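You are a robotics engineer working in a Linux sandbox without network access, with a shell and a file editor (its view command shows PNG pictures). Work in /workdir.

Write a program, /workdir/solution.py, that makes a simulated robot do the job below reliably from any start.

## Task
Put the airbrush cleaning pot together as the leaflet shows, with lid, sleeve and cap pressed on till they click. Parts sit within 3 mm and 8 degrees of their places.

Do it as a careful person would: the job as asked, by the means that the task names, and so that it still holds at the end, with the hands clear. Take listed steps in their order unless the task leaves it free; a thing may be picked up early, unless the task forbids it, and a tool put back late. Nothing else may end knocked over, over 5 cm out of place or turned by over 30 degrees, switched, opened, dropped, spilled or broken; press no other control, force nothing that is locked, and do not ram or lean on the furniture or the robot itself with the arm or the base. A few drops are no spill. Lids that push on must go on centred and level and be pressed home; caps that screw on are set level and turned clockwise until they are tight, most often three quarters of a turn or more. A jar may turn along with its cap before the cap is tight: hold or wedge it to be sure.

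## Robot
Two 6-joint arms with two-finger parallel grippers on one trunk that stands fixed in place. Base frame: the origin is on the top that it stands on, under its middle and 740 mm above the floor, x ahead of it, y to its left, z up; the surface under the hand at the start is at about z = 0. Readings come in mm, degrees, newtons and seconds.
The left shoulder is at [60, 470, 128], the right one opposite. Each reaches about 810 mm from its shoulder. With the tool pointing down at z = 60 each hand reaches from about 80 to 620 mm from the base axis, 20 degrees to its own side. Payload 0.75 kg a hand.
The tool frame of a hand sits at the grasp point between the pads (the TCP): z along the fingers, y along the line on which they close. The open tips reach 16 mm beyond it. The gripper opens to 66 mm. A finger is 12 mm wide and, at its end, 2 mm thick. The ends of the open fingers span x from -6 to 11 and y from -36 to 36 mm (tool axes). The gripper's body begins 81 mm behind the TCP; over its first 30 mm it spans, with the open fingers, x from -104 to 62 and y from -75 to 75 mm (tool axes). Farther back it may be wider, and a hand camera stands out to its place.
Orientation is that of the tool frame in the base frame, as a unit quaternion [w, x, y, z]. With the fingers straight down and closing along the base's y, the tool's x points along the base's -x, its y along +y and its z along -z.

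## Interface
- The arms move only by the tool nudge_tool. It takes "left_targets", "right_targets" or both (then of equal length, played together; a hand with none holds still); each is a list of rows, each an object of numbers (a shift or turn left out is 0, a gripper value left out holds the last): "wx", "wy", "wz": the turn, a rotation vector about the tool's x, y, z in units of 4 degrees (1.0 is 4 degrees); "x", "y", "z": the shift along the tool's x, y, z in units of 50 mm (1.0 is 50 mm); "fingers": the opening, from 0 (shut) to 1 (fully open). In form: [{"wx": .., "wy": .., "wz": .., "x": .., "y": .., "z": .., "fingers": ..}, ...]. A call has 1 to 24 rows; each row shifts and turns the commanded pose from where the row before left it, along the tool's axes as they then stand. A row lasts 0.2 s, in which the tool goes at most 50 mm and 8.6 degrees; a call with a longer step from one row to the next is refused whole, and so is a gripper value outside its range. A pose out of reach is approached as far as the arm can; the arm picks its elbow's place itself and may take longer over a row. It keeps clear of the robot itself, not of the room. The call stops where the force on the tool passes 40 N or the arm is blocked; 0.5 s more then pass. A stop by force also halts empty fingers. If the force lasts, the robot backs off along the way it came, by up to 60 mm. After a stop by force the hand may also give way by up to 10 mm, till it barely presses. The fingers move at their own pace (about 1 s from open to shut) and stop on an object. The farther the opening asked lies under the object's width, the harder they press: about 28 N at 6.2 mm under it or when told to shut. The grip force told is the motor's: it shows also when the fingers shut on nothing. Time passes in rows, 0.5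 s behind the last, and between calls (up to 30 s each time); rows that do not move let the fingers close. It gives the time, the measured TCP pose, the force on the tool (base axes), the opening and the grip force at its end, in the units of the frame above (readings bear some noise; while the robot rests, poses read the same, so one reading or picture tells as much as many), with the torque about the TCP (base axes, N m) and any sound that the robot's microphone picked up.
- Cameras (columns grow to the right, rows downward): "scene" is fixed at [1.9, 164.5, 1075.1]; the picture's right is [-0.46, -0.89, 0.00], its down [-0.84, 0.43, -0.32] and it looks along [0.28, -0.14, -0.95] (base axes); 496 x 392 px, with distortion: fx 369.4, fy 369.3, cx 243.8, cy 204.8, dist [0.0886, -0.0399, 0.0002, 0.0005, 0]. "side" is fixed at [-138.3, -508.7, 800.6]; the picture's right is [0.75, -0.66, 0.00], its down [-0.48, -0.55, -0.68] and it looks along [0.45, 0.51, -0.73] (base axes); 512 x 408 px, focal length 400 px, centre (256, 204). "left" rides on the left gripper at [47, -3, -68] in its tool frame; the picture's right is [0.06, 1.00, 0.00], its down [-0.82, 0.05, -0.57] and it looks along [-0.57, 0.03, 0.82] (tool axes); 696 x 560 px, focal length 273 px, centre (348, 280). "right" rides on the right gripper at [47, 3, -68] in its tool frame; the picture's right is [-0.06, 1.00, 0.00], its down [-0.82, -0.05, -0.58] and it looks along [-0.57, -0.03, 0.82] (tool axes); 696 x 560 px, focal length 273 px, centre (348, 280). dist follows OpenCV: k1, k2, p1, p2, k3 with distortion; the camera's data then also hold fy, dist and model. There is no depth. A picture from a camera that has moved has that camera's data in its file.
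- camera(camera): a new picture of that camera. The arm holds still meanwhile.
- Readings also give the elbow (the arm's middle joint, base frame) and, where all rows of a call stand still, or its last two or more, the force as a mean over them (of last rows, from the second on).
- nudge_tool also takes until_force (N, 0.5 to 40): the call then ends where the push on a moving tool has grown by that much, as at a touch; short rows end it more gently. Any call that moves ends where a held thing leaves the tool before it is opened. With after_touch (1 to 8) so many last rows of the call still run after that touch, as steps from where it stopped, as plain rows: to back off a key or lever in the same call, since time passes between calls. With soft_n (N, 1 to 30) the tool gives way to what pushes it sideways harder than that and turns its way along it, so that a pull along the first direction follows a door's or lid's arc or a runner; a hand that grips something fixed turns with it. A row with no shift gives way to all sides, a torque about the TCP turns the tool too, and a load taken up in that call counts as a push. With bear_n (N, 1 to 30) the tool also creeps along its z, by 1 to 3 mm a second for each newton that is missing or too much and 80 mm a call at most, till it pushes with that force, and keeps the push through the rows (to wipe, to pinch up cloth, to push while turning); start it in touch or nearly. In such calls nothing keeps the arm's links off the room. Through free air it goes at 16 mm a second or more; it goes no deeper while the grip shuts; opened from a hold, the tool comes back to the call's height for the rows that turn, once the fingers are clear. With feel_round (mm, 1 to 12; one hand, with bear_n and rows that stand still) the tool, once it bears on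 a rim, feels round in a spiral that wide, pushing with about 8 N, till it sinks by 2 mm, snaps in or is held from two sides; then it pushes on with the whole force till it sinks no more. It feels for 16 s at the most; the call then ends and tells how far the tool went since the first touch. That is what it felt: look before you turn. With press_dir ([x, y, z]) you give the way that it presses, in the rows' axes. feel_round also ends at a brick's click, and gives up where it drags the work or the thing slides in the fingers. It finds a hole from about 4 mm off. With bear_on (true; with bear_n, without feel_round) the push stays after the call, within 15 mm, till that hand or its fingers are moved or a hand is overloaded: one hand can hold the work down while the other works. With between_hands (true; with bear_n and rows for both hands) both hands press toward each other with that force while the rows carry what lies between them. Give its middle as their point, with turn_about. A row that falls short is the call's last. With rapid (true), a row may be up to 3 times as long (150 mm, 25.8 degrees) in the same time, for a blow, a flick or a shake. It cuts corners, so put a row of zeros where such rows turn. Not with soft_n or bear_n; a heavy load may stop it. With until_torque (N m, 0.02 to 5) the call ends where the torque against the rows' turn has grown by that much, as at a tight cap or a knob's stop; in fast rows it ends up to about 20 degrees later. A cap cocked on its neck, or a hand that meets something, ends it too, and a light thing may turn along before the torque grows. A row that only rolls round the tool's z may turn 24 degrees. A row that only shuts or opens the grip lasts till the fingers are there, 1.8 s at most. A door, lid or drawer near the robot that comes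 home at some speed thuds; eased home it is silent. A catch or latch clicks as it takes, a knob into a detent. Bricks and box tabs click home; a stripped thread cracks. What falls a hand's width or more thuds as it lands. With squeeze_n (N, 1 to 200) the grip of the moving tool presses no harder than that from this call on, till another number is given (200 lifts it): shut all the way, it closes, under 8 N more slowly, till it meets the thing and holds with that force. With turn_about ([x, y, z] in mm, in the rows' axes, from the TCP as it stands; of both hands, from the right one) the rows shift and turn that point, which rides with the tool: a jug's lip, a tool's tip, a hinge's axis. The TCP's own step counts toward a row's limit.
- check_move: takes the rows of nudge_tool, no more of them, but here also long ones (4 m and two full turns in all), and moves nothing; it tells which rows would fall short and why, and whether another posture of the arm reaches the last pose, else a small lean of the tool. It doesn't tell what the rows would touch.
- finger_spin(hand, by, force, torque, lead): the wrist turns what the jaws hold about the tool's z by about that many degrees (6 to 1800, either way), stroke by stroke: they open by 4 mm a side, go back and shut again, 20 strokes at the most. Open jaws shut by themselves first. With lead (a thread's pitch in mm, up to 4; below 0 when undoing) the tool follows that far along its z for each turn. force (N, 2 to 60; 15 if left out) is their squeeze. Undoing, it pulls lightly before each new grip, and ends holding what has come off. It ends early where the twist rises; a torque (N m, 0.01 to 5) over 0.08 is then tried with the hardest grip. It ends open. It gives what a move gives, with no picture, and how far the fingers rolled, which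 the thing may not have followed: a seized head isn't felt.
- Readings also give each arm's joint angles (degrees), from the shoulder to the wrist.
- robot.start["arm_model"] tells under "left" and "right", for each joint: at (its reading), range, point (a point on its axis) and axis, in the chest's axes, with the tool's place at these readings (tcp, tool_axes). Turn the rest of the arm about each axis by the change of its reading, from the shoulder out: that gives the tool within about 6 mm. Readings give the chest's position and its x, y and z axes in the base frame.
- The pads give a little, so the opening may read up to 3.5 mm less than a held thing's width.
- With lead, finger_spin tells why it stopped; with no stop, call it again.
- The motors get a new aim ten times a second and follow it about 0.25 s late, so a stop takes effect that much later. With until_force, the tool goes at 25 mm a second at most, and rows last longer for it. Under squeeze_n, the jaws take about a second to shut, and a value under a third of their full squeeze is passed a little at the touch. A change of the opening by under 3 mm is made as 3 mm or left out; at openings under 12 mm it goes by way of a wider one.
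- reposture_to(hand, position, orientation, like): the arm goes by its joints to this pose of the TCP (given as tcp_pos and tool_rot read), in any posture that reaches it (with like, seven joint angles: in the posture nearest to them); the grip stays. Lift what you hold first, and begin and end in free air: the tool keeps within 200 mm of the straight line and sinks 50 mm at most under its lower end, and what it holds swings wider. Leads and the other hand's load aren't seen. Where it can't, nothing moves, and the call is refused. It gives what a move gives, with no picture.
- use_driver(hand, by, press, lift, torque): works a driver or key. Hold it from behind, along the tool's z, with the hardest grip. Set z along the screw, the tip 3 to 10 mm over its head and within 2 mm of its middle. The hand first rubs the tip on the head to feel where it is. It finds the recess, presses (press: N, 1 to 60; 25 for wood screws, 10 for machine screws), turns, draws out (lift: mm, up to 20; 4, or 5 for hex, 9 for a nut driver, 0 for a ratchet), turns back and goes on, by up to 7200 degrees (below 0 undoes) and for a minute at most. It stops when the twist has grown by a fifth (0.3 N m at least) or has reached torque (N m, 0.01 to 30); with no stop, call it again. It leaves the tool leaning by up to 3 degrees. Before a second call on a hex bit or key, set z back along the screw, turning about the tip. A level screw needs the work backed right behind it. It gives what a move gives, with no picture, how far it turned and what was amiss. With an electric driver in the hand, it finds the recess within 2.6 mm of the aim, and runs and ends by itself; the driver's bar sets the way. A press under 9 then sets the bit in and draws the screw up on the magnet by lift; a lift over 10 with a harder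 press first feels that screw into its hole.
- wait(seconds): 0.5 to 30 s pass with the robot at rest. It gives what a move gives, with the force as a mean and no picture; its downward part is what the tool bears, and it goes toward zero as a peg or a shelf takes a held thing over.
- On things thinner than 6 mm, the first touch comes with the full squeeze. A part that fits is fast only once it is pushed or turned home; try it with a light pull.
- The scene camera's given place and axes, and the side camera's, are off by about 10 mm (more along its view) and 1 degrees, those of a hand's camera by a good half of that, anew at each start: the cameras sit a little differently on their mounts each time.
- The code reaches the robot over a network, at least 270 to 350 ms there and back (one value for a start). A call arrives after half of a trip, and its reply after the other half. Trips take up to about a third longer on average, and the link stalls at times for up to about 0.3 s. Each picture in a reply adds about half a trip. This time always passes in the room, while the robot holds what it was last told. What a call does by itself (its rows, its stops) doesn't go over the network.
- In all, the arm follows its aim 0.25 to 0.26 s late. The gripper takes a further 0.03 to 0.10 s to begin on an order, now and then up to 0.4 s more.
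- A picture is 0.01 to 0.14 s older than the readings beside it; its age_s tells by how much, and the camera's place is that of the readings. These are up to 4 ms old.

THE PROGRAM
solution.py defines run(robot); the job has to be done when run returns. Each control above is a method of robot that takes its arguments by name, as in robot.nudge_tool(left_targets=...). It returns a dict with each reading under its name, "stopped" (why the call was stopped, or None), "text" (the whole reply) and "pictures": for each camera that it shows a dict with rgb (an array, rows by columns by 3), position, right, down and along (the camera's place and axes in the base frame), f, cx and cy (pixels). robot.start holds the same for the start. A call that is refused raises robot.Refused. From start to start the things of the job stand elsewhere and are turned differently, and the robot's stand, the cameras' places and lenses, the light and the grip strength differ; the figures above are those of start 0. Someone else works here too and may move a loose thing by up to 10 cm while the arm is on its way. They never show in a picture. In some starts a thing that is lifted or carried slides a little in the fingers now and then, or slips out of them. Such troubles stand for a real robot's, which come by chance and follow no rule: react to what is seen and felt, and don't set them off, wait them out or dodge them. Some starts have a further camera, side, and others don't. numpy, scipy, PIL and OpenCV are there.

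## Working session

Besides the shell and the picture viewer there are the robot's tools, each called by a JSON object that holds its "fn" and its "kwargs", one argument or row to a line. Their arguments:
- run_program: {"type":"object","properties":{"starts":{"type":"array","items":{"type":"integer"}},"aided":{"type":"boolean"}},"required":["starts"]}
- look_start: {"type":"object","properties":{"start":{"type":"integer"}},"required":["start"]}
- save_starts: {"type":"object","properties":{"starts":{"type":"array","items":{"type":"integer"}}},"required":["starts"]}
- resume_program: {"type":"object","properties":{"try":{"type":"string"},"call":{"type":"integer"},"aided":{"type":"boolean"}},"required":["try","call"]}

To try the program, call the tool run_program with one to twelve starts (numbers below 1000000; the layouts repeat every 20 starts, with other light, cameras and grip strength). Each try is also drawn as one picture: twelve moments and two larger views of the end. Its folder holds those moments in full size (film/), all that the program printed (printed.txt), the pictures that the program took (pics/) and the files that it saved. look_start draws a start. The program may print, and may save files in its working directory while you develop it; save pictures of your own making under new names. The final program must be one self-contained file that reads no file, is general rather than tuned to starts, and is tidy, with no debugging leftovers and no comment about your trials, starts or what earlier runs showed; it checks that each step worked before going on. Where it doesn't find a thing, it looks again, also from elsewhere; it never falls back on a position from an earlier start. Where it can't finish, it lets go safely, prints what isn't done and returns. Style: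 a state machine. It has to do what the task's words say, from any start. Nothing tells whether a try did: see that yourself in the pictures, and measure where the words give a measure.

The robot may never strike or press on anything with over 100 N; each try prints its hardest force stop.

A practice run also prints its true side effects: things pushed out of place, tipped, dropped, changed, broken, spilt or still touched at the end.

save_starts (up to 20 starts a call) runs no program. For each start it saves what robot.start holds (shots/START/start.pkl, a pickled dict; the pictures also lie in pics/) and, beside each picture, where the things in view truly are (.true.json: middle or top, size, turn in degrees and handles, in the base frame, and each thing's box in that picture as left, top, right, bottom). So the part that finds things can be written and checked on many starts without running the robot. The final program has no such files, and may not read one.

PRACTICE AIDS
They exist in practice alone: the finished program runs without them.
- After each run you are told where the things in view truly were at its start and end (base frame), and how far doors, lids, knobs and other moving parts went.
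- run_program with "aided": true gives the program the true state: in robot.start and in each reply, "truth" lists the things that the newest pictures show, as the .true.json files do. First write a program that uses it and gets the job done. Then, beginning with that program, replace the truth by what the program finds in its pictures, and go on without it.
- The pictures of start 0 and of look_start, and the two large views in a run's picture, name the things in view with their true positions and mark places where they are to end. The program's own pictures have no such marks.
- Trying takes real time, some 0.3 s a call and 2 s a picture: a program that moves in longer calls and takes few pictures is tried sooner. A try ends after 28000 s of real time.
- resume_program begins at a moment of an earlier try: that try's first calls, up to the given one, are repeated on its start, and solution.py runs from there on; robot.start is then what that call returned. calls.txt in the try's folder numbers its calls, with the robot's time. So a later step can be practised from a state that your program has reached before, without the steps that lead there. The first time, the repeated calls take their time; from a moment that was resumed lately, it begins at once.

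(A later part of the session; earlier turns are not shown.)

```bash
cd /workdir; cat src/e_arm.py src/h_planning.py
```

```text
# ---------------------------------------------------------------------------- moving the arms

class Trouble(Exception):
    """A step has not worked.  The weight tells how much of the program's patience that uses up."""

    def __init__(self, message, weight=1):
        super().__init__(message)
        self.weight = weight


class Link:
    """The robot, with its latest readings and a count of the clicks that it has heard."""

    def __init__(self, robot):
        self.robot, self.reply, self.clicks = robot, robot.start, 0

    def call(self, control, **arguments):
        try:
            reply = getattr(self.robot, control)(**arguments)
        except self.robot.Refused as refusal:
            raise Trouble(f"{control} was refused: {refusal}") from refusal
        called(control, arguments, reply)  # DEV
        if "time" in reply:
            self.reply = reply
        heard = " ".join(line for line in reply["text"].splitlines() if line.startswith("heard"))
        self.clicks += "snap" in heard or "click" in heard
        return reply

    def picture(self, camera):
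        return self.call("camera", camera=camera)["pictures"][camera]


class Arm:
    """Moves one arm to true poses, making up for the droop and the friction of its joints."""

    FRICTION = np.array([0.19, 0.92, 0.42, 0.14, 0.21, 0.21])
    STIFFNESS = np.radians([140, 230, 270, 64, 130, 15]) * 1000
    DROOP = np.array([0.0, 1.3, 0.7, 0.0, 0.0, 0.0]) / 500

    def __init__(self, link, side):
        self.link, self.side, self.way = link, side, 1 if side == "left" else -1
        self.rig = Rig(link.reply, side)
        self.chain = self.rig.chain
        self.play = np.zeros(6)
        self.aim = self.joints - self.droop(self.joints)
        self.shunned = []  # poses that have led to trouble

    @property
    def joints(self):
        return self.chain.joints(read_pose(self.link.reply, self.side))

    @property
    def tool(self):
        return self.rig.tool(self.joints)

    @property
    def camera(self):
        return self.rig.camera(self.joints)

    @property
    def opening(self):
        return self.link.reply[self.side + "_grip_width"]

    @property
    def force(self):
        return np.array(self.link.reply[self.side + "_wrist_force"])

    def droop(self, joints):
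        elbow, _, tool = self.chain.links(joints)
        lever = size(tool[:2, 3] - self.chain.shoulder[:2])
        return self.DROOP * (0, lever, lever - (elbow - self.chain.shoulder) @ about(2, joints[0])[:, 0], 0, 0, 0)

    def look(self):
        return View(self.link.picture(self.side), self.rig, self.opening)

    def send(self, aims, pace=1.0, pause=0):
        """Leads the command through these joint angles."""
        path = [self.aim]
        for aim in aims:
            probes = self.chain.tool(np.linspace(path[-1], aim, 9))
            steps = np.array([gap(*pair) for pair in zip(probes, probes[1:])]).max(0) * 8
            path += list(np.linspace(path[-1], aim, 1 + max(1, int(np.ceil(max(steps / (36, 7)) / pace))))[1:])
        path += path[-1:] * pause
        rows = rows_along(self.chain.tool(np.array(path)))
        for first in range(0, len(rows), 24):
            reply = self.link.call("nudge_tool", **{self.side + "_targets": rows[first:first + 24]})
            if reply["stopped"]:
                self.shunned.append(self.rig.tool(path[-1]))
                self.play = np.zeros(6)
                self.aim = self.joints - self.droop(self.joints)
                raise Trouble(f"the {self.side} arm was stopped: {reply['stopped']}")
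        self.aim = path[-1]

    def follow(self, path, pace=1.0, pause=1):
        """Moves in free air through these joint readings."""
        aims, last, play = [], self.joints, self.play
        for joints in path:
            way = np.clip((joints - last) / 0.06, -1, 1)
            play = play + np.abs(way) * (np.sign(way) * self.FRICTION - play)
            aims.append(joints - self.droop(joints) + play)
            step, last = joints - last, joints
        self.send(aims, pace, pause)
        wound = np.clip(self.aim + self.droop(self.joints) - self.joints, -self.FRICTION, self.FRICTION)
        self.play = np.where(np.abs(step) > 1.0, np.sign(step) * self.FRICTION, wound)
        self.aim = self.joints - self.droop(self.joints) + self.play

    def line(self, target, pace=1.0, pause=1):
        """Moves the tool straight to a pose."""
        start = self.tool
        count = 1 + int(max(np.array(gap(start, target)) / (15, 6)))
        self.follow(self.rig.joints(between(start, target, np.arange(1, count + 1) / count)), pace, pause)

    def settle(self, target, point=FINGERTIPS, within=(0.5, 0.5, 1.0), tries=14):
        """Corrects until a point of the tool is where it would be at the target pose.  Returns the miss."""
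        for left in range(tries, -1, -1):
            tool = self.tool
            miss = apply(target, point) - apply(tool, point)
            twist = turn_of(target[:3, :3] @ tool[:3, :3].T)
            log("     settle", miss, size(twist), self.play, self.force)  # DEV
            if not left or size(miss / within) < 1 and size(twist) < 1.0:
                return miss
            slopes = self.chain.jacobian(self.joints, point)
            if size(twist) > 0.8:
                step = np.linalg.solve(slopes, np.r_[miss, twist])
            else:
                step = np.r_[np.linalg.solve(slopes[:3, :3], miss), 0, 0, 0]
            self.follow([self.joints + step], pause=0)

    def lower(self, target, point, rim):
        """Lets a point of the tool sink, plumb and in small steps, to where it is at the target pose.

        It lingers above the height of a rim until it is well centred, and ends early where it is held up.
        """
        goal, lag = apply(target, point), 0.0
        sinking = np.linalg.solve(self.chain.jacobian(self.joints, point), np.r_[-EZ, 0, 0, 0])
        winding = 0.7 * self.FRICTION * np.clip(sinking / 0.06, -1, 1)
        self.send([self.aim + np.where(self.play * winding < winding ** 2, winding - self.play, 0)], 0.3)
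        miss = goal - apply(self.tool, point)
        DEVS["trace"] = [np.r_[-miss, 0, 0]]  # DEV
        for _ in range(90):
            height = -miss[2]
            if height < 0.3 or lag > (4 if height < rim + 1.5 else 22):
                break
            step = 0.1 if rim + 0.6 < height < rim + 3 and size(miss[:2]) > 0.45 else 1.0
            twist = turn_of(target[:3, :3] @ self.tool[:3, :3].T)
            wish = np.r_[0.4 * miss[:2], -step, 0.2 * twist]
            self.send([self.aim + np.linalg.solve(self.chain.jacobian(self.joints, point), wish)])
            miss = goal - apply(self.tool, point)
            lag = 0.0 if -miss[2] < rim + 1.5 <= height else max(0.0, lag + step - height - miss[2])
            DEVS["trace"].append(np.r_[-miss, step, lag])  # DEV
        devdump(dict(trace=DEVS["trace"], rim=rim, joints=self.joints), "t%d.pkl" % DEVS["n"])  # DEV
        self.play = self.aim + self.droop(self.joints) - self.joints

    def relax(self):
        """Unwinds the joints, which creep on for as long as they strain against their friction."""
        self.play = np.zeros(6)
        self.send([self.joints - self.droop(self.joints)], 0.4)

    def fingers(self, opening, squeeze=200):
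        self.link.call("nudge_tool", **{self.side + "_targets": [{"fingers": min(opening / OPEN, 1)}]}, squeeze_n=squeeze)

    def push(self, point, forces, enough):
        """Pushes a point of the tool straight down, ever harder until it is enough, and eases off again.

        Each joint is wound up by as much as it gives under its share of the force, so the hand does not slide.
        """
        joints = self.joints
        slack = joints - self.droop(joints)
        winding = -np.degrees(self.chain.jacobian(joints, point)[2]) / self.STIFFNESS
        for force in forces:
            self.send([slack + force * winding], 0.2, pause=2)
            log("     push", force, self.force, self.joints - joints, self.link.clicks)  # DEV
            if enough() or size(self.force) > 35:
                break
        self.relax()

# ---------------------------------------------------------------------------- planning

def hand_points(rig, opening):
    """Points on the hand in tool axes, and the room that each one needs round it."""
    cuts = finger_cuts(opening)
    fingers = np.concatenate([np.linspace(cuts[:, index], cuts[:, index + 1], count, endpoint=False)
                              for index, count in enumerate((7, 2, 2, 2))])
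    fingers = np.concatenate([fingers, (fingers[..., :2, :] + fingers[..., 2:, :]) / 2], -2).reshape(-1, 3)
    camera = rig.mount()[:3, 3]
    boxes = [((-30, 20, 4), (-76, 76, 11), (-100, -74, 2)),
             ((-112, -30, 5), (-25, 25, 4), (-138, -92, 2)),
             ((camera[0] - 9, camera[0] + 9, 2), (camera[1] - 9, camera[1] + 9, 2), (camera[2] - 16, camera[2] + 2, 2)),
             ((20, 62, 3), (-12, 12, 2), (-111, -84, 2)),
             ((-35, 35, 2), (-30, 30, 2), (-225, -115, 5))]
    points = np.vstack([fingers] + [list(itertools.product(*(np.linspace(*span) for span in box))) for box in boxes])
    return points, 1.2 + 0.055 * (FINGERTIPS[2] - points[:, 2])


def leeway(chain, joints):
    """How far postures are from a joint's end, from a stretched elbow and from a straight wrist."""
    return np.minimum(joints - chain.low, chain.high - joints).min(-1), joints[..., 2] - chain.crook, joints[..., 4]


def strain(chain, joints):
    """How awkward postures are."""
    margin, bend, wrist = leeway(chain, joints)
    cost = (np.maximum(60 - bend, 0) / 18) ** 2 + (np.maximum(36 - wrist, 0) / 11) ** 2
    cost += (np.maximum(25 - margin, 0) / 12) ** 2 + (joints[..., 3] / 90) ** 2 + (joints[..., 5] / 200) ** 2
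    return np.where((margin > 6) & (bend > 22) & (wrist > 14) & (np.abs(joints[..., 3]) < 135), cost, np.inf)


class Room:
    """All that the arms have to keep clear of."""

    MARGIN, HALF_WIDTH = 18.0, 600.0
    PEG, PEG_PLACE = Round([(6, 0), (6, 11)]), np.array([-69, -130, 0])

    def __init__(self, board, arms):
        self.board, self.arms, self.places = board, arms, {}

    def other(self, arm):
        return self.arms[1 - self.arms.index(arm)]

    def others(self, *without):
        """The opaque parts, with their poses."""
        return [(part, place) for part, place in self.places.items() if part not in without + (JAR,)]

    def move_pot(self, lid, joined):
        """Gives the lid a new pose, and takes along what is joined to it."""
        change = lid @ inverse(self.places[LID])
        for part in {JAR, *joined}:
            self.places[part] = change @ self.places[part]
        self.places[LID] = lid

    def distance(self, points, arm, without=()):
        """About how far points are from the top, the walls, the leaflet, the trunk, the parts and the other arm."""
        distance = np.min([points[:, 2] - BOARD_Z * (self.board.beyond(points) < 10),
                           self.PEG.distance(apply(inverse(self.board.frame), points) - self.PEG_PLACE),
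                           self.board.before_leaflet(points), self.HALF_WIDTH - np.abs(points[:, 1]),
                           np.hypot(points[:, 0], points[:, 1]) - 55], 0)
        for part, place in self.places.items():
            if part not in without:
                near = np.abs(points - apply(place, part.middle)).max(1) < part.radius + part.height / 2 + 40
                distance[near] = np.minimum(distance[near], part.distance(apply(inverse(place), points[near])))
        other = self.other(arm)
        if other in without:
            return distance
        elbow, wrist, tool = other.chain.links(other.joints)
        balls = [(apply(tool, EZ * -15), 55), (apply(tool, np.array([-15, 0, -100])), 115)]
        for centre, radius in balls + [(centre, 65) for centre in np.linspace(wrist, elbow, 4)]:
            distance = np.minimum(distance, size(points - centre) - radius)
        return distance

    def clearance(self, arm, joints, opening, without=(), load=None):
        """The room to spare in each of these postures; load is a part with its pose in the hand."""
        points, room = hand_points(arm.rig, opening)
        if load:
            carried = apply(load[1], load[0].skin[::3])
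            points, room = np.vstack([points, carried]), np.r_[room, np.full(len(carried), 6.0)]
        elbow, wrist, _ = arm.chain.links(joints, arm.rig.values[:13])
        points = np.concatenate([apply(arm.rig.tool(joints), points), np.linspace(wrist, elbow, 6, axis=1),
                                 arm.chain.corner(joints)[:, None]], 1)
        distance = self.distance(points.reshape(-1, 3), arm, without).reshape(points.shape[:2])
        return (distance - np.r_[room, np.full(6, 50), 25]).min(1)

    def costs(self, arm, tools, opening, without=()):
        """How ill each pose suits the arm; infinite if it is out of reach or touches something."""
        joints = arm.rig.joints(tools)
        costs = strain(arm.chain, joints)
        corners = apply(tools, hand_points(arm.rig, opening)[0][::9])
        costs[corners[..., 2].min(-1) < 1] = np.inf
        for offset in (inverse(tool) @ tools for tool in arm.shunned):
            costs += 3 * (size(offset[:, :3, 3]) < 60) * (size(turn_of(offset[:, :3, :3])) < 25)
        open_ = np.isfinite(costs)
        if open_.any():
            spare = self.clearance(arm, joints[open_], opening, without)
            costs[open_] += np.where(spare > 0, 1.5 / (1 + spare), np.inf)
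        return costs

    def route(self, arm, target, load=None):
        """Joint readings that lead to a pose: straight, or else up, across in a bow, and down; None if no way is free."""
        rig, start = arm.rig, arm.tool
        best, best_spare = None, -np.inf
        bows = np.array([(0, 0, 0), (50, 0, 0), (0, 70 * arm.way, 0), (0, 0, 50), (100, 0, 0), (-50, 0, 0), (0, 0, 100)])
        for bow, rise in itertools.product(bows, (-np.inf, -40, 0, 25, 50, 80, 120)):
            level = max(start[2, 3], target[2, 3]) + rise
            up, down = (self.upward(rig, end, level) for end in (start, target))
            across = self.level_way(rig, up[-1], down[-1], bow)
            rising, crossing, sinking = (self.clearance(arm, leg, arm.opening, load=load) for leg in (up, across, down))
            wanted = np.full(len(across), self.MARGIN)
            for end, spare in ((start, rising[0]), (target, sinking[0])):
                away = np.array([np.dot(gap(tool, end), (1, 2)) for tool in rig.tool(across)])
                wanted = np.minimum(wanted, min(spare, self.MARGIN) + 0.15 * away)
            ease = self.ease(rig, across)
            spare = min((crossing - wanted).min(), 2 * (ease.min() - min(ease[0], ease[-1], 0)),
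                        *(leg.min() - min(leg[0], 2) for leg in (rising, sinking)))
            if spare > best_spare:
                best, best_spare = [*up[4::4], *across[::4], *down[::-4]], spare
            if spare > -1:
                break
        if best_spare < -12:
            arm.shunned.append(target)
            return None
        moving = [joints for joints, before in zip(best, [arm.joints] * 2 + best) if np.abs(joints - before).max() > 0.01]
        return moving or best[-1:]

    @staticmethod
    def ease(rig, joints):
        """Above zero for postures that the arm can pass through."""
        return np.min(np.transpose(leeway(rig.chain, joints)) - (4, 14, 8), -1)

    def upward(self, rig, tool, level):
        """Nine postures that lift the tool to a level, or as far toward it as the arm goes."""
        for rise in np.linspace(max(level - tool[2, 3], 0), 0, 7):
            joints = rig.joints(shifted(tool, np.linspace(0, EZ * rise, 9)))
            if self.ease(rig, joints).min() > 0:
                break
        return joints

    @staticmethod
    def level_way(rig, first, last, bow):
        """Postures from one to another, by the joints, but with this bow in place of the sag that they give."""
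        tools = rig.tool(np.linspace(first, last, 9))
        length = sum(max(np.array(gap(*pair)) / (33, 6.4)) for pair in zip(tools, tools[1:])) + size(bow) / 33
        shares = np.linspace(0, 1, 4 * int(length + 1) + 1)[:, None]
        joints = first + shares * (last - first)
        tools = rig.tool(joints)
        sag = np.maximum(np.linspace(tools[0, 2, 3], tools[-1, 2, 3], len(joints)) - tools[:, 2, 3], 0)
        joints[:, :3] = rig.joints(shifted(tools, sag[:, None] * EZ + np.sin(np.pi * shares) * bow))[:, :3]
        return joints

    def viewpoint(self, arms, point, distance, lean=0.0, unlike=(), through=()):
        """An arm and a pose from which its camera shows a point well, from another side than the given views."""
        azimuths, leans = np.meshgrid(np.arange(0, 360, 15), np.arange(-30, 60, 10))
        aimed = pose(point, hand_axes(azimuths.ravel(), leans.ravel()))
        options = []
        for arm, farther in itertools.product(arms, (0, 40, 90, 150)):
            tools = aimed @ pose((-8, 0, 68 - distance - farther))
            eyes = (tools @ arm.rig.mount())[:, :3, 3]
            costs = self.costs(arm, tools, OPEN + 24) + ((leans.ravel() - lean) / 20) ** 2 + farther / 30
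            costs += np.abs(arm.rig.joints(tools) - arm.joints).max(1) / 150
            for view in unlike:
                apart = angle_between(eyes - point, view.camera[:3, 3] - point)
                costs += 5 * np.cos(np.radians(apart)) ** 2 + 6 * np.exp(-(apart / 20) ** 2)
            lines = np.linspace(point, eyes, 25, axis=1)[:, 4:]
            other = self.other(arm)
            for part, place in [*self.places.items(), (Hand(other.opening), other.tool)]:
                costs += 6 * (part.distance(apply(inverse(place), lines)).min(1) < 4) * (part not in through)
            options.append((costs.min(), arm, tools[costs.argmin()]))
        cost, arm, tool = min(options, key=lambda option: option[0])
        if np.isinf(cost):
            raise Trouble("no arm can look there")
        return arm, tool

    def free_spots(self, part):
        """Up to three places on the board, well apart, with the most room round them for a part."""
        spots = apply(self.board.frame, level_grid((0, 0), self.board.HALF - part.radius - 25, 15, 0).reshape(-1, 3))
        taken = [(apply(self.board.frame, self.PEG_PLACE), 6)]
        taken += [(apply(place, other.middle), max(other.radius, other.height / 2))
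                  for other, place in self.places.items() if other is not part]
        room = np.min([size((spots - middle)[:, :2]) - radius for middle, radius in taken], 0).clip(0, 110)
        worth = np.where(room > part.radius + 25, room - size(spots[:, :2] - (290, 0)) / 6, -np.inf)
        chosen = []
        while len(chosen) < 3 and np.isfinite(worth.max()):
            chosen.append(spots[worth.argmax()])
            worth[size(spots - chosen[-1]) < 130] = -np.inf
        return chosen

    def press_pose(self, part, top, opening):
        """An arm, a pose in which it presses on a point of a part, and the point of its tool that does so."""
        azimuths = heading(self.places[part][:3, 0]) + np.arange(0, 360, 180 if part is REST else 10)
        azimuths, leans = (grid.ravel() for grid in np.meshgrid(azimuths, (0, 8, -8, 15, -15, 22, -22, 30)))
        tips = FINGERTIPS + 4 * np.sign(leans)[:, None] * EX
        tools = pose(top, hand_axes(azimuths, leans)) @ pose(-tips)
        options = []
        for arm in self.arms:
            costs = self.costs(arm, tools, opening, (part, JAR, LID, *self.arms))
            costs += self.costs(arm, shifted(tools, EZ * 35), OPEN, self.arms)
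            costs += (leans / 10) ** 2 + np.abs(arm.rig.joints(tools) - arm.joints).max(1) / 100
            options.append((costs.min(), arm, tools[costs.argmin()], tips[costs.argmin()]))
        cost, *choice = min(options, key=lambda option: option[0])
        if np.isinf(cost):
            raise Trouble(f"no arm can press on the {part.name}")
        return choice


@dataclass
class Handling:
    """How a part is held, and how it goes into its seat."""

    base: Part          # what it is fitted to
    seat: tuple         # where it comes to sit, in the base's axes
    entry: float        # how far above that it meets the seat's rim
    clear: float        # from how far above that on it is free of everything
    grip: float         # the height on its axis at which the fingers take it
    width: float        # its width there
    opening: float      # the fingers' opening on the way to it and from it
    squeeze: float      # the force of the grip, N
    coax: float         # the most force with which it is pushed over the rim, N
    stops: tuple        # the tilts at which it may be laid down on the way
    press: tuple        # the height at which it is pressed home, and the fingers' opening for that
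    soft: bool = False  # whether the grip flattens it
    clicks: bool = False

    def grasp(self, azimuth, lean, depth):
        """The tool's pose in the part's axes, with the fingertips that far past the axis."""
        return pose(EZ * self.grip, hand_axes(azimuth, lean)) @ pose(np.multiply.outer(depth, EZ) - FINGERTIPS)


STEPS = {LID: Handling(JAR, (0, 0, 80), 10, 10, 20.2, 30.8, 44, 28, 10, (0,), (LID_TOP, 0), clicks=True),
         SLEEVE: Handling(LID, (HOLE_X, 0, LID_TOP - 9), 9, 9, 18, 18.8, 32, 16, 14, (90,), (27, 12), True, True),
         REST: Handling(LID, (SOCKET_X, 0, LID_TOP), 14, 14, 26, 11.4, 28, 28, 18, (90,), (71.5, 19)),
         FELT: Handling(LID, (0, 0, LID_TOP), 11, 11, 18, 24.2, 34, 10, 10, (0, 90), (20, 8), soft=True),
         CAP: Handling(LID, (0, 0, LID_TOP), 11, 20, 14, 38.7, 51, 24, 18, (0, 90), (24, 0), clicks=True)}


class Plan:
    """The arm that takes a part from one pose to another, with its grasp and the tool's pose at the goal."""

    LEANS = np.array([0, 10, 20, 28, 35, 42, 48, 54, 60, 66, -12, -25, -50, -58, 78, 90, 105, 120, 135, 150])
    DEPTHS = np.array([5, 2.5, 0.5, -1.5])

    def __init__(self, room, part, place, goals, extra=0.0):
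        """Goals are poses of the part that would all do, each at its extra cost.

        A round part's axes are spun so that the fingers close along its y.
        """
        self.room, self.part, self.origin, self.aside = room, part, place, False
        step, self.cost = STEPS[part], np.inf
        azimuths = np.arange(0, 360, 180 if part is REST else 10)
        for arm, (index, lean) in itertools.product(room.arms, enumerate(self.LEANS)):
            for depth in self.DEPTHS:
                grasps = step.grasp(azimuths, lean, depth)
                picks = place @ grasps
                costs = (picks[:, 2, 1] / 0.12) ** 2 + (lean / 28) ** 2 + (5 - depth) / 3
                costs += (lean < 0) * (12 if part is REST else 2)
                costs[(picks[:, 2, 2] > -0.6) | (costs > self.cost)] = np.inf
                useful = np.flatnonzero(np.isfinite(costs))
                if not len(useful):
                    break
                costs = costs[useful] + room.costs(arm, picks[useful], step.opening, room.arms)
                before = self.cost
                for grasp, cost in self.choices(part, grasps[useful], costs):
                    total = cost + extra + np.max([room.costs(arm, goals @ grasp, opening, (part, *room.arms))
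                                                   for opening in (step.width + 1, step.opening)], 0)
                    if total.min() < self.cost:
                        self.cost, self.arm, self.grasp, self.goal = total.min(), arm, grasp, goals[total.argmin()]
                if self.cost < before:
                    break
        if np.isfinite(self.cost) and not part.symmetry:
            spin = pose(axes=about(2, heading(self.grasp[:3, 1]) - 90))
            self.origin, self.goal, self.grasp = place @ spin, self.goal @ spin, inverse(spin) @ self.grasp

    @staticmethod
    def choices(part, grasps, costs):
        """The grasps worth trying at the goal: for a round part one is as good there as another."""
        order = np.argsort(costs)[:12 if part.symmetry else 1]
        return [(grasps[index], costs[index]) for index in order if np.isfinite(costs[index])]

    def turn_back(self):
        """Gives the goal up for a free place on the board or, failing that, for the place that the part came from."""
        room, part, step = self.room, self.part, STEPS[self.part]
        self.arm.shunned.append(self.goal @ self.grasp)
        choices = itertools.product(room.free_spots(part), range(0, 360, 30), step.stops, (0, 180))
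        stops = [part.lying(spot, yaw, tilt) @ pose(axes=about(2, spin)) for spot, yaw, tilt, spin in choices]
        costs = room.costs(self.arm, np.array(stops + [self.origin]) @ self.grasp, step.opening, room.arms)
        costs[-1] = 30
        self.goal, self.aside = (stops + [self.origin])[costs.argmin()], True


def make_plan(room, part, seats):
    """A plan that takes the part to its seat or, if no grasp does, to a place on the board from which one does."""
    origin = room.places[part]
    plan = Plan(room, part, origin, seats)
    if plan.cost < 16:
        return plan
    stops, onward = [], []
    for spot, tilt in itertools.product(room.free_spots(part), STEPS[part].stops):
        for yaw in range(0, 360, 30) if tilt or part.symmetry else [0]:
            room.places[part] = stop = part.lying(spot, yaw, tilt)
            cost = Plan(room, part, stop, seats).cost
            if np.isfinite(cost):
                spins = [0] if part.symmetry else np.arange(0, 360, 10)
                stops += list(stop @ pose(axes=about(2, spins)))
                onward += [cost + 4] * len(spins)
    room.places[part] = origin
    if stops:
        relay = Plan(room, part, origin, np.array(stops), np.array(onward))
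        relay.aside = True
        plan = relay if relay.cost < plan.cost + 4 else plan
    return plan
```

```bash
cd /workdir; cat src/f_parts.py
```

```text
# ---------------------------------------------------------------------------- the parts' shapes

class Round:
    """A turned solid, or a hole, from its (radius, height) profile.  Sharp rings show even against the part itself."""

    def __init__(self, profile, x=0.0, hollow=False, sharp=()):
        self.radii, self.heights = np.array(profile, float).T
        self.centre, self.hollow = x * EX, hollow
        rings = []
        for index, (radius, height) in enumerate(profile):
            axes = about(2, np.linspace(0, 360, int(16 + 1.8 * radius), endpoint=False))
            rings.append(np.c_[self.centre + axes[..., 0] * radius + EZ * height, axes[..., 1],
                               np.full(len(axes), index in sharp)])
        self.rings = np.vstack(rings)

    def distance(self, points):
        height = points[..., 2]
        beside = np.hypot(points[..., 0] - self.centre[0], points[..., 1]) - np.interp(height, self.heights, self.radii)
        return np.maximum(beside, np.maximum(self.heights[0] - height, height - self.heights[-1]))

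    def edges(self, eye):
        """Rows of point (3), tangent (3) and sharpness: the rings, and the flanks as the eye sees them."""
        if self.hollow:
            return self.rings
        heights = np.linspace(self.heights[0], self.heights[-1], 4 + int(np.ptp(self.heights) / 3))[1:-1]
        radii = np.interp(heights, self.heights, self.radii)
        spread = np.degrees(np.arccos(np.minimum(radii / (size((eye - self.centre)[:2]) + 1e-6), 1)))
        flanks = [np.c_[self.centre + about(2, heading(eye - self.centre) + way * spread)[..., 0] * radii[:, None]
                        + EZ * heights[:, None], np.tile([0, 0, 1, 0], (len(heights), 1))] for way in (-1, 1)]
        return np.vstack([self.rings] + flanks)


class Block:
    """A box, or a square hole.  If sharp, its top edges show even against the part itself."""

    def __init__(self, half, low, high, x=0.0, y=0.0, hollow=False, sharp=False):
        self.centre, self.half = np.array([x, y, (low + high) / 2]), np.array([*half, (high - low) / 2])
        self.hollow = hollow
        lines = []
        for axis, first, second in itertools.product(range(3), (-1, 1), (-1, 1)):
            for share in np.linspace(-1, 1, 4 + int(self.half[axis] / 1.4))[1:-1]:
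                corner = np.roll([share, first, second], axis)
                lines.append(np.r_[self.centre + corner * self.half, np.eye(3)[axis], sharp and corner[2] == 1])
        self.lines = np.array(lines)

    def distance(self, points):
        beyond = np.abs(points - self.centre) - self.half
        return np.maximum(np.maximum(beyond[..., 0], beyond[..., 1]), beyond[..., 2])

    def edges(self, eye):
        return self.lines


class Part:
    """A part's shape in its own axes: the origin under its middle and z up, as it sits in the finished pot."""

    ALONG_RAY = np.r_[0.6, 1.2, np.arange(2, 60, 1.7)][:, None]

    def __init__(self, name, pieces, tilts, tones, symmetry=0):
        """It can lie at the tilts about its y axis; tones bound its colour; symmetry is its period, 0 if round."""
        self.name, self.pieces, self.tilts, self.symmetry = name, pieces, tilts, symmetry
        self.tones = np.array(tones, np.float32).T
        self.skin = np.vstack([piece.edges(EX * 500)[:, :3] for piece in pieces if not piece.hollow])
        self.height, self.radius = self.skin[:, 2].max(), size(self.skin[:, :2]).max()
        self.middle = EZ * self.height / 2

    def distance(self, points):
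        """About how far points lie outside the part; below zero within it."""
        distance = np.inf
        for piece in self.pieces:
            own = piece.distance(points)
            distance = np.maximum(distance, -own) if piece.hollow else np.minimum(distance, own)
        return distance

    def likeness(self, view):
        """How well each pixel's colour suits the part, from 0 to 1."""
        low, high = self.tones
        return np.clip(np.minimum(view.tones - low, high - view.tones) / (0.05, 0.1, 0.15) + 0.5, 0, 1).prod(2, np.float32)

    def lying(self, place, yaw, tilt):
        """Its pose when it rests on a level top with its middle over this place."""
        tipped = about(1, tilt)
        rise = -((self.skin - self.middle) @ tipped[2]).min()
        return pose(place + EZ * rise, about(2, yaw) @ tipped) @ pose(-self.middle)

    def outline(self, eye):
        """Points and tangents of the edges that show from the eye."""
        edges = np.vstack([piece.edges(eye) for piece in self.pieces])
        rays = unit(eye - edges[:, :3])[:, None]
        hidden = self.distance(edges[:, None, :3] + self.ALONG_RAY * rays).min(1) < -0.08
        backed = self.distance(edges[:, None, :3] - self.ALONG_RAY * rays).min(1) < -0.02
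        edges = edges[~hidden & ((edges[:, 6] > 0) | ~backed)]
        return edges[:, :3], edges[:, 3:6]


class Squashed(Part):
    """A soft part as the fingers flatten it, to a share of its width along its y axis."""

    def __init__(self, part, share):
        vars(self).update(vars(part))
        self.whole, self.scale = part, np.array([1, share, 1])

    def distance(self, points):
        return self.whole.distance(points / self.scale)

    def outline(self, eye):
        return [values * self.scale for values in self.whole.outline(eye / self.scale)]


class Assembly(Part):
    """A part as one shape with the parts that sit in it; the members' poses are given in its axes."""

    def __init__(self, part, members):
        vars(self).update(vars(part))
        self.members = members

    def distance(self, points):
        return np.min([part.distance(apply(inverse(place), points)) for part, place in self.members], 0)

    def outline(self, eye):
        outlines = [np.hstack([apply(place, points), tangents @ place[:3, :3].T]) for part, place in self.members
                    for points, tangents in [part.outline(apply(inverse(place), eye))]]
        edges = np.vstack(outlines)
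        rays = edges[:, None, :3] + self.ALONG_RAY * unit(eye - edges[:, :3])[:, None]
        edges = edges[self.distance(rays).min(1) > -0.08]
        return edges[:, :3], edges[:, 3:]


class Hand:
    """A gripper's shape, for what it hides from the other arm's camera."""

    BODY = [Block((26, 76), -100, -74, -5), Block((42, 25), -138, -92, -71), Block((36, 32), -260, -100),
            Block((12, 12), -111, -58, 50)]

    def __init__(self, opening):
        self.opening = opening

    def distance(self, points):
        fingers = np.maximum(finger_distance(points, self.opening), -100 - points[..., 2])
        return np.min([fingers] + [block.distance(points) for block in self.BODY], 0)


LID_TOP, COLLAR_TOP, SOCKET_TOP, SOCKET_X, HOLE_X = 14.0, 25.0, 28.0, -32.0, 31.5
JAR = Part("jar", [Round([(44, 0), (44, 90)])], (0,), [(-0.17, -0.045), (0.0, 0.27), (-0.45, 0.15)])
LID = Part("lid", [Round([(48.4, 0), (48.4, 12.5), (46.9, LID_TOP)]),
                   Round([(15.4, LID_TOP - 1), (15.4, 23.8), (14.2, COLLAR_TOP)]),
                   Block((7.5, 7.5), LID_TOP - 1, SOCKET_TOP, SOCKET_X, sharp=True),
                   Round([(12.7, LID_TOP), (12.7, COLLAR_TOP)], hollow=True, sharp=[1]),
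                   Block((4.7, 4.7), LID_TOP, SOCKET_TOP, SOCKET_X, hollow=True, sharp=True),
                   Round([(6.9, 10), (6.9, LID_TOP)], HOLE_X, hollow=True, sharp=[1])],
           (0,), [(-0.3, 0.0), (0.15, 0.55), (-9, -0.45)], 360)
SLEEVE = Part("sleeve", [Round([(5.4, 0), (6.65, 1.5), (6.65, 9.5)]),
                         Round([(9.4, 9), (9.4, 26.2), (8.6, 27)], sharp=[0])],
              (0, 90, 180), [(0.5, 9), (-9, 9), (-9, 0)])
REST = Part("rest", [Block((4.35, 4.4), 0, 15), Block((5.7, 5.75), 14.2, 53), Block((5.75, 12.55), 52, 56.3),
                     Block((5.7, 2.1), 55, 71.5, y=10.45), Block((5.7, 2.1), 55, 71.5, y=-10.45)],
            (90,), [(-0.36, -0.13), (0.2, 0.6), (-1.2, 0.2)], 180)
FELT = Part("felt", [Round([(11.3, 0), (12.1, 0.8), (12.1, 19.2), (11.3, 20)])],
            (0, 90), [(-0.28, -0.06), (0.1, 0.42), (0.0, 9)])
CAP = Part("cap", [Round([(19.35, 0), (19.35, 22.5), (17.9, 24)])], (0, 90), [(-9, -0.33), (0.5, 9), (-9, 9)])
```

```bash
cd /workdir; ls runs/040_start54 | head -30; cat my/devtools.py; grep -n "felt\|JAM\|TROUBLE" runs/040_start54/dev.log 2>/dev/null | head -40
```

```text
calls.txt
film
film.png
k0.pkl
k122.pkl
k125.pkl
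k129.pkl
k137.pkl
k141.pkl
k144.pkl
k166.pkl
k195.pkl
k200.pkl
k203.pkl
k234.pkl
k237.pkl
k242.pkl
k254.pkl
k257.pkl
k259.pkl
k289.pkl
k294.pkl
k296.pkl
k301.pkl
k307.pkl
k310.pkl
k314.pkl
k346.pkl
k352.pkl
k355.pkl


# ---- development tools
import traceback, pickle, os, time, io, sys, glob
np.set_printoptions(precision=2, suppress=True, linewidth=200)
DEVS=dict(n=0,ims=[],truth={},f=None,t=0,views=[])
def log(*a):
    if DEVS['f'] is None: DEVS['f']=open('log.txt','w')
    print(*[round(float(x),2) if isinstance(x,(float,np.floating)) else x for x in a],file=DEVS['f'],flush=True)
def called(control,args,reply):
    DEVS['n']+=1; DEVS['t']=reply.get('time',DEVS['t'])
    for t in reply.get('truth') or []: DEVS['truth'][t['name']]=t
    extra=[l for l in reply['text'].splitlines() if not l.startswith(('time','left_','right_','chest','stopped in','stops so far')) and 'joints allow a turn' not in l]
    if control!='camera' and (extra or reply['stopped']): log('      call',DEVS['n'],{k:v for k,v in args.items() if 'targets' not in k and k!='press_dir'},reply['stopped'],extra)
def deviation(T): return np.r_[T[:3,3],turn_of(T[:3,:3])]
def describe(a,T):
    q=a.rig.joints(T); return 'lean%3.0f bend%3.0f q4%5.0f q5%4.0f q6%5.0f |'%(np.degrees(np.arccos(min(1,-T[2,2]))),q[2]-11,q[3],q[4],q[5])
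def truth(job):
    T=DEVS['truth']; j=np.array(T['glass jar']['centre']) if 'glass jar' in T else 0
    log('   TRUTH',*[f"{n.split()[-1]} {(np.array(T[n]['centre'])-j).tolist()} y{T[n]['yaw']} t{T[n]['tilt']};" for n in ('pot lid','rubber inlet sleeve','forked rest','felt filter','filter cap') if n in T and abs(np.array(T[n]['centre'])-j)[:2].max()<60],'jar',j)
def show(tag,part,place,views,others,*info,held=False,n=300):
    log('  ',len(DEVS['ims']),tag,part.name,*info)
    v=views[0]; P=v.tool@place if held else place
    px=v.pixels(apply(P,seen_outline(part,P,v,others)[0])); al=v.pixels(apply(P,part.skin))
    lo=np.clip(al.min(0),0,540)-25; sc=n/max((np.minimum(al.max(0),[696,560])+25-lo).max(),50); A=np.c_[np.eye(2)*sc,-lo*sc]
    im=cv2.warpAffine((255*np.clip(v.rgb/255,0,1)**.6).astype(np.uint8),A,(n,n),flags=cv2.INTER_CUBIC)
    for p in (px-lo)*sc: cv2.circle(im,tuple(int(x) for x in np.round(p)),1,(0,255,0),-1)
    im=np.ascontiguousarray(im[::-1,::-1]); cv2.putText(im,f"{len(DEVS['ims'])} {tag}",(3,14),0,.5,(255,0,255),2)
    DEVS['ims'].append(im); cv2.imwrite('o%03d.jpg'%(len(DEVS['ims'])-1),im[...,::-1])
    devdump(dict(tag=tag,part=part,place=place,views=views,others=others,held=held),'v%03d.pkl'%(len(DEVS['ims'])-1))
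def viewstate(o,d):
    vars(o).update(d); o.rgb=o.rgb.astype(np.float32); vars(o).setdefault('burnt',o.rgb.max(2)>250)
View.__setstate__=viewstate
class DevPickler(pickle.Pickler):
    def persistent_id(s,o):
        if isinstance(o,type) and globals().get(o.__name__) is o: return o.__name__
        if type(o) is Part: return o.name.upper()
        if o is DEVS.get('robot',s): return 'robot'
    def reducer_override(s,o):
        if isinstance(o,View): return (object.__new__,(View,),{k:(v.astype(np.float16) if k=='rgb' else v) for k,v in vars(o).items() if k!='tones'})
        return NotImplemented
class DevUnpickler(pickle.Unpickler):
    def persistent_load(s,k): return DEVS.get('robot') if k=='robot' else globals()[k]
def devdump(o,f):
    with open(f,'wb') as h: DevPickler(h).dump(o)
def devload(f): return DevUnpickler(open(f,'rb')).load()
def checkpoint(job,state):
    log('==',state.__name__,job.part and job.part.name,'call',DEVS['n'],'t',DEVS['t'])
    r=job.link.reply; job.link.reply={k:v for k,v in r.items() if k not in ('pictures',)}
    devdump((job,state.__name__),'k%d.pkl'%DEVS['n']); job.link.reply=r
def resumed(robot):
    DEVS['robot']=robot
    for t in robot.start.get('truth') or []: DEVS['truth'][t['name']]=t
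    if not RESUME or robot.start.get('time',1)==0:
        job=Job(robot); return job,job.survey
    job,name=devload('/workdir/runs/%s/k%d.pkl'%RESUME); DEVS['n']=RESUME[1]
    return job,getattr(job,name)
def run(robot):
    job,state=resumed(robot)
    job.work(state)
```

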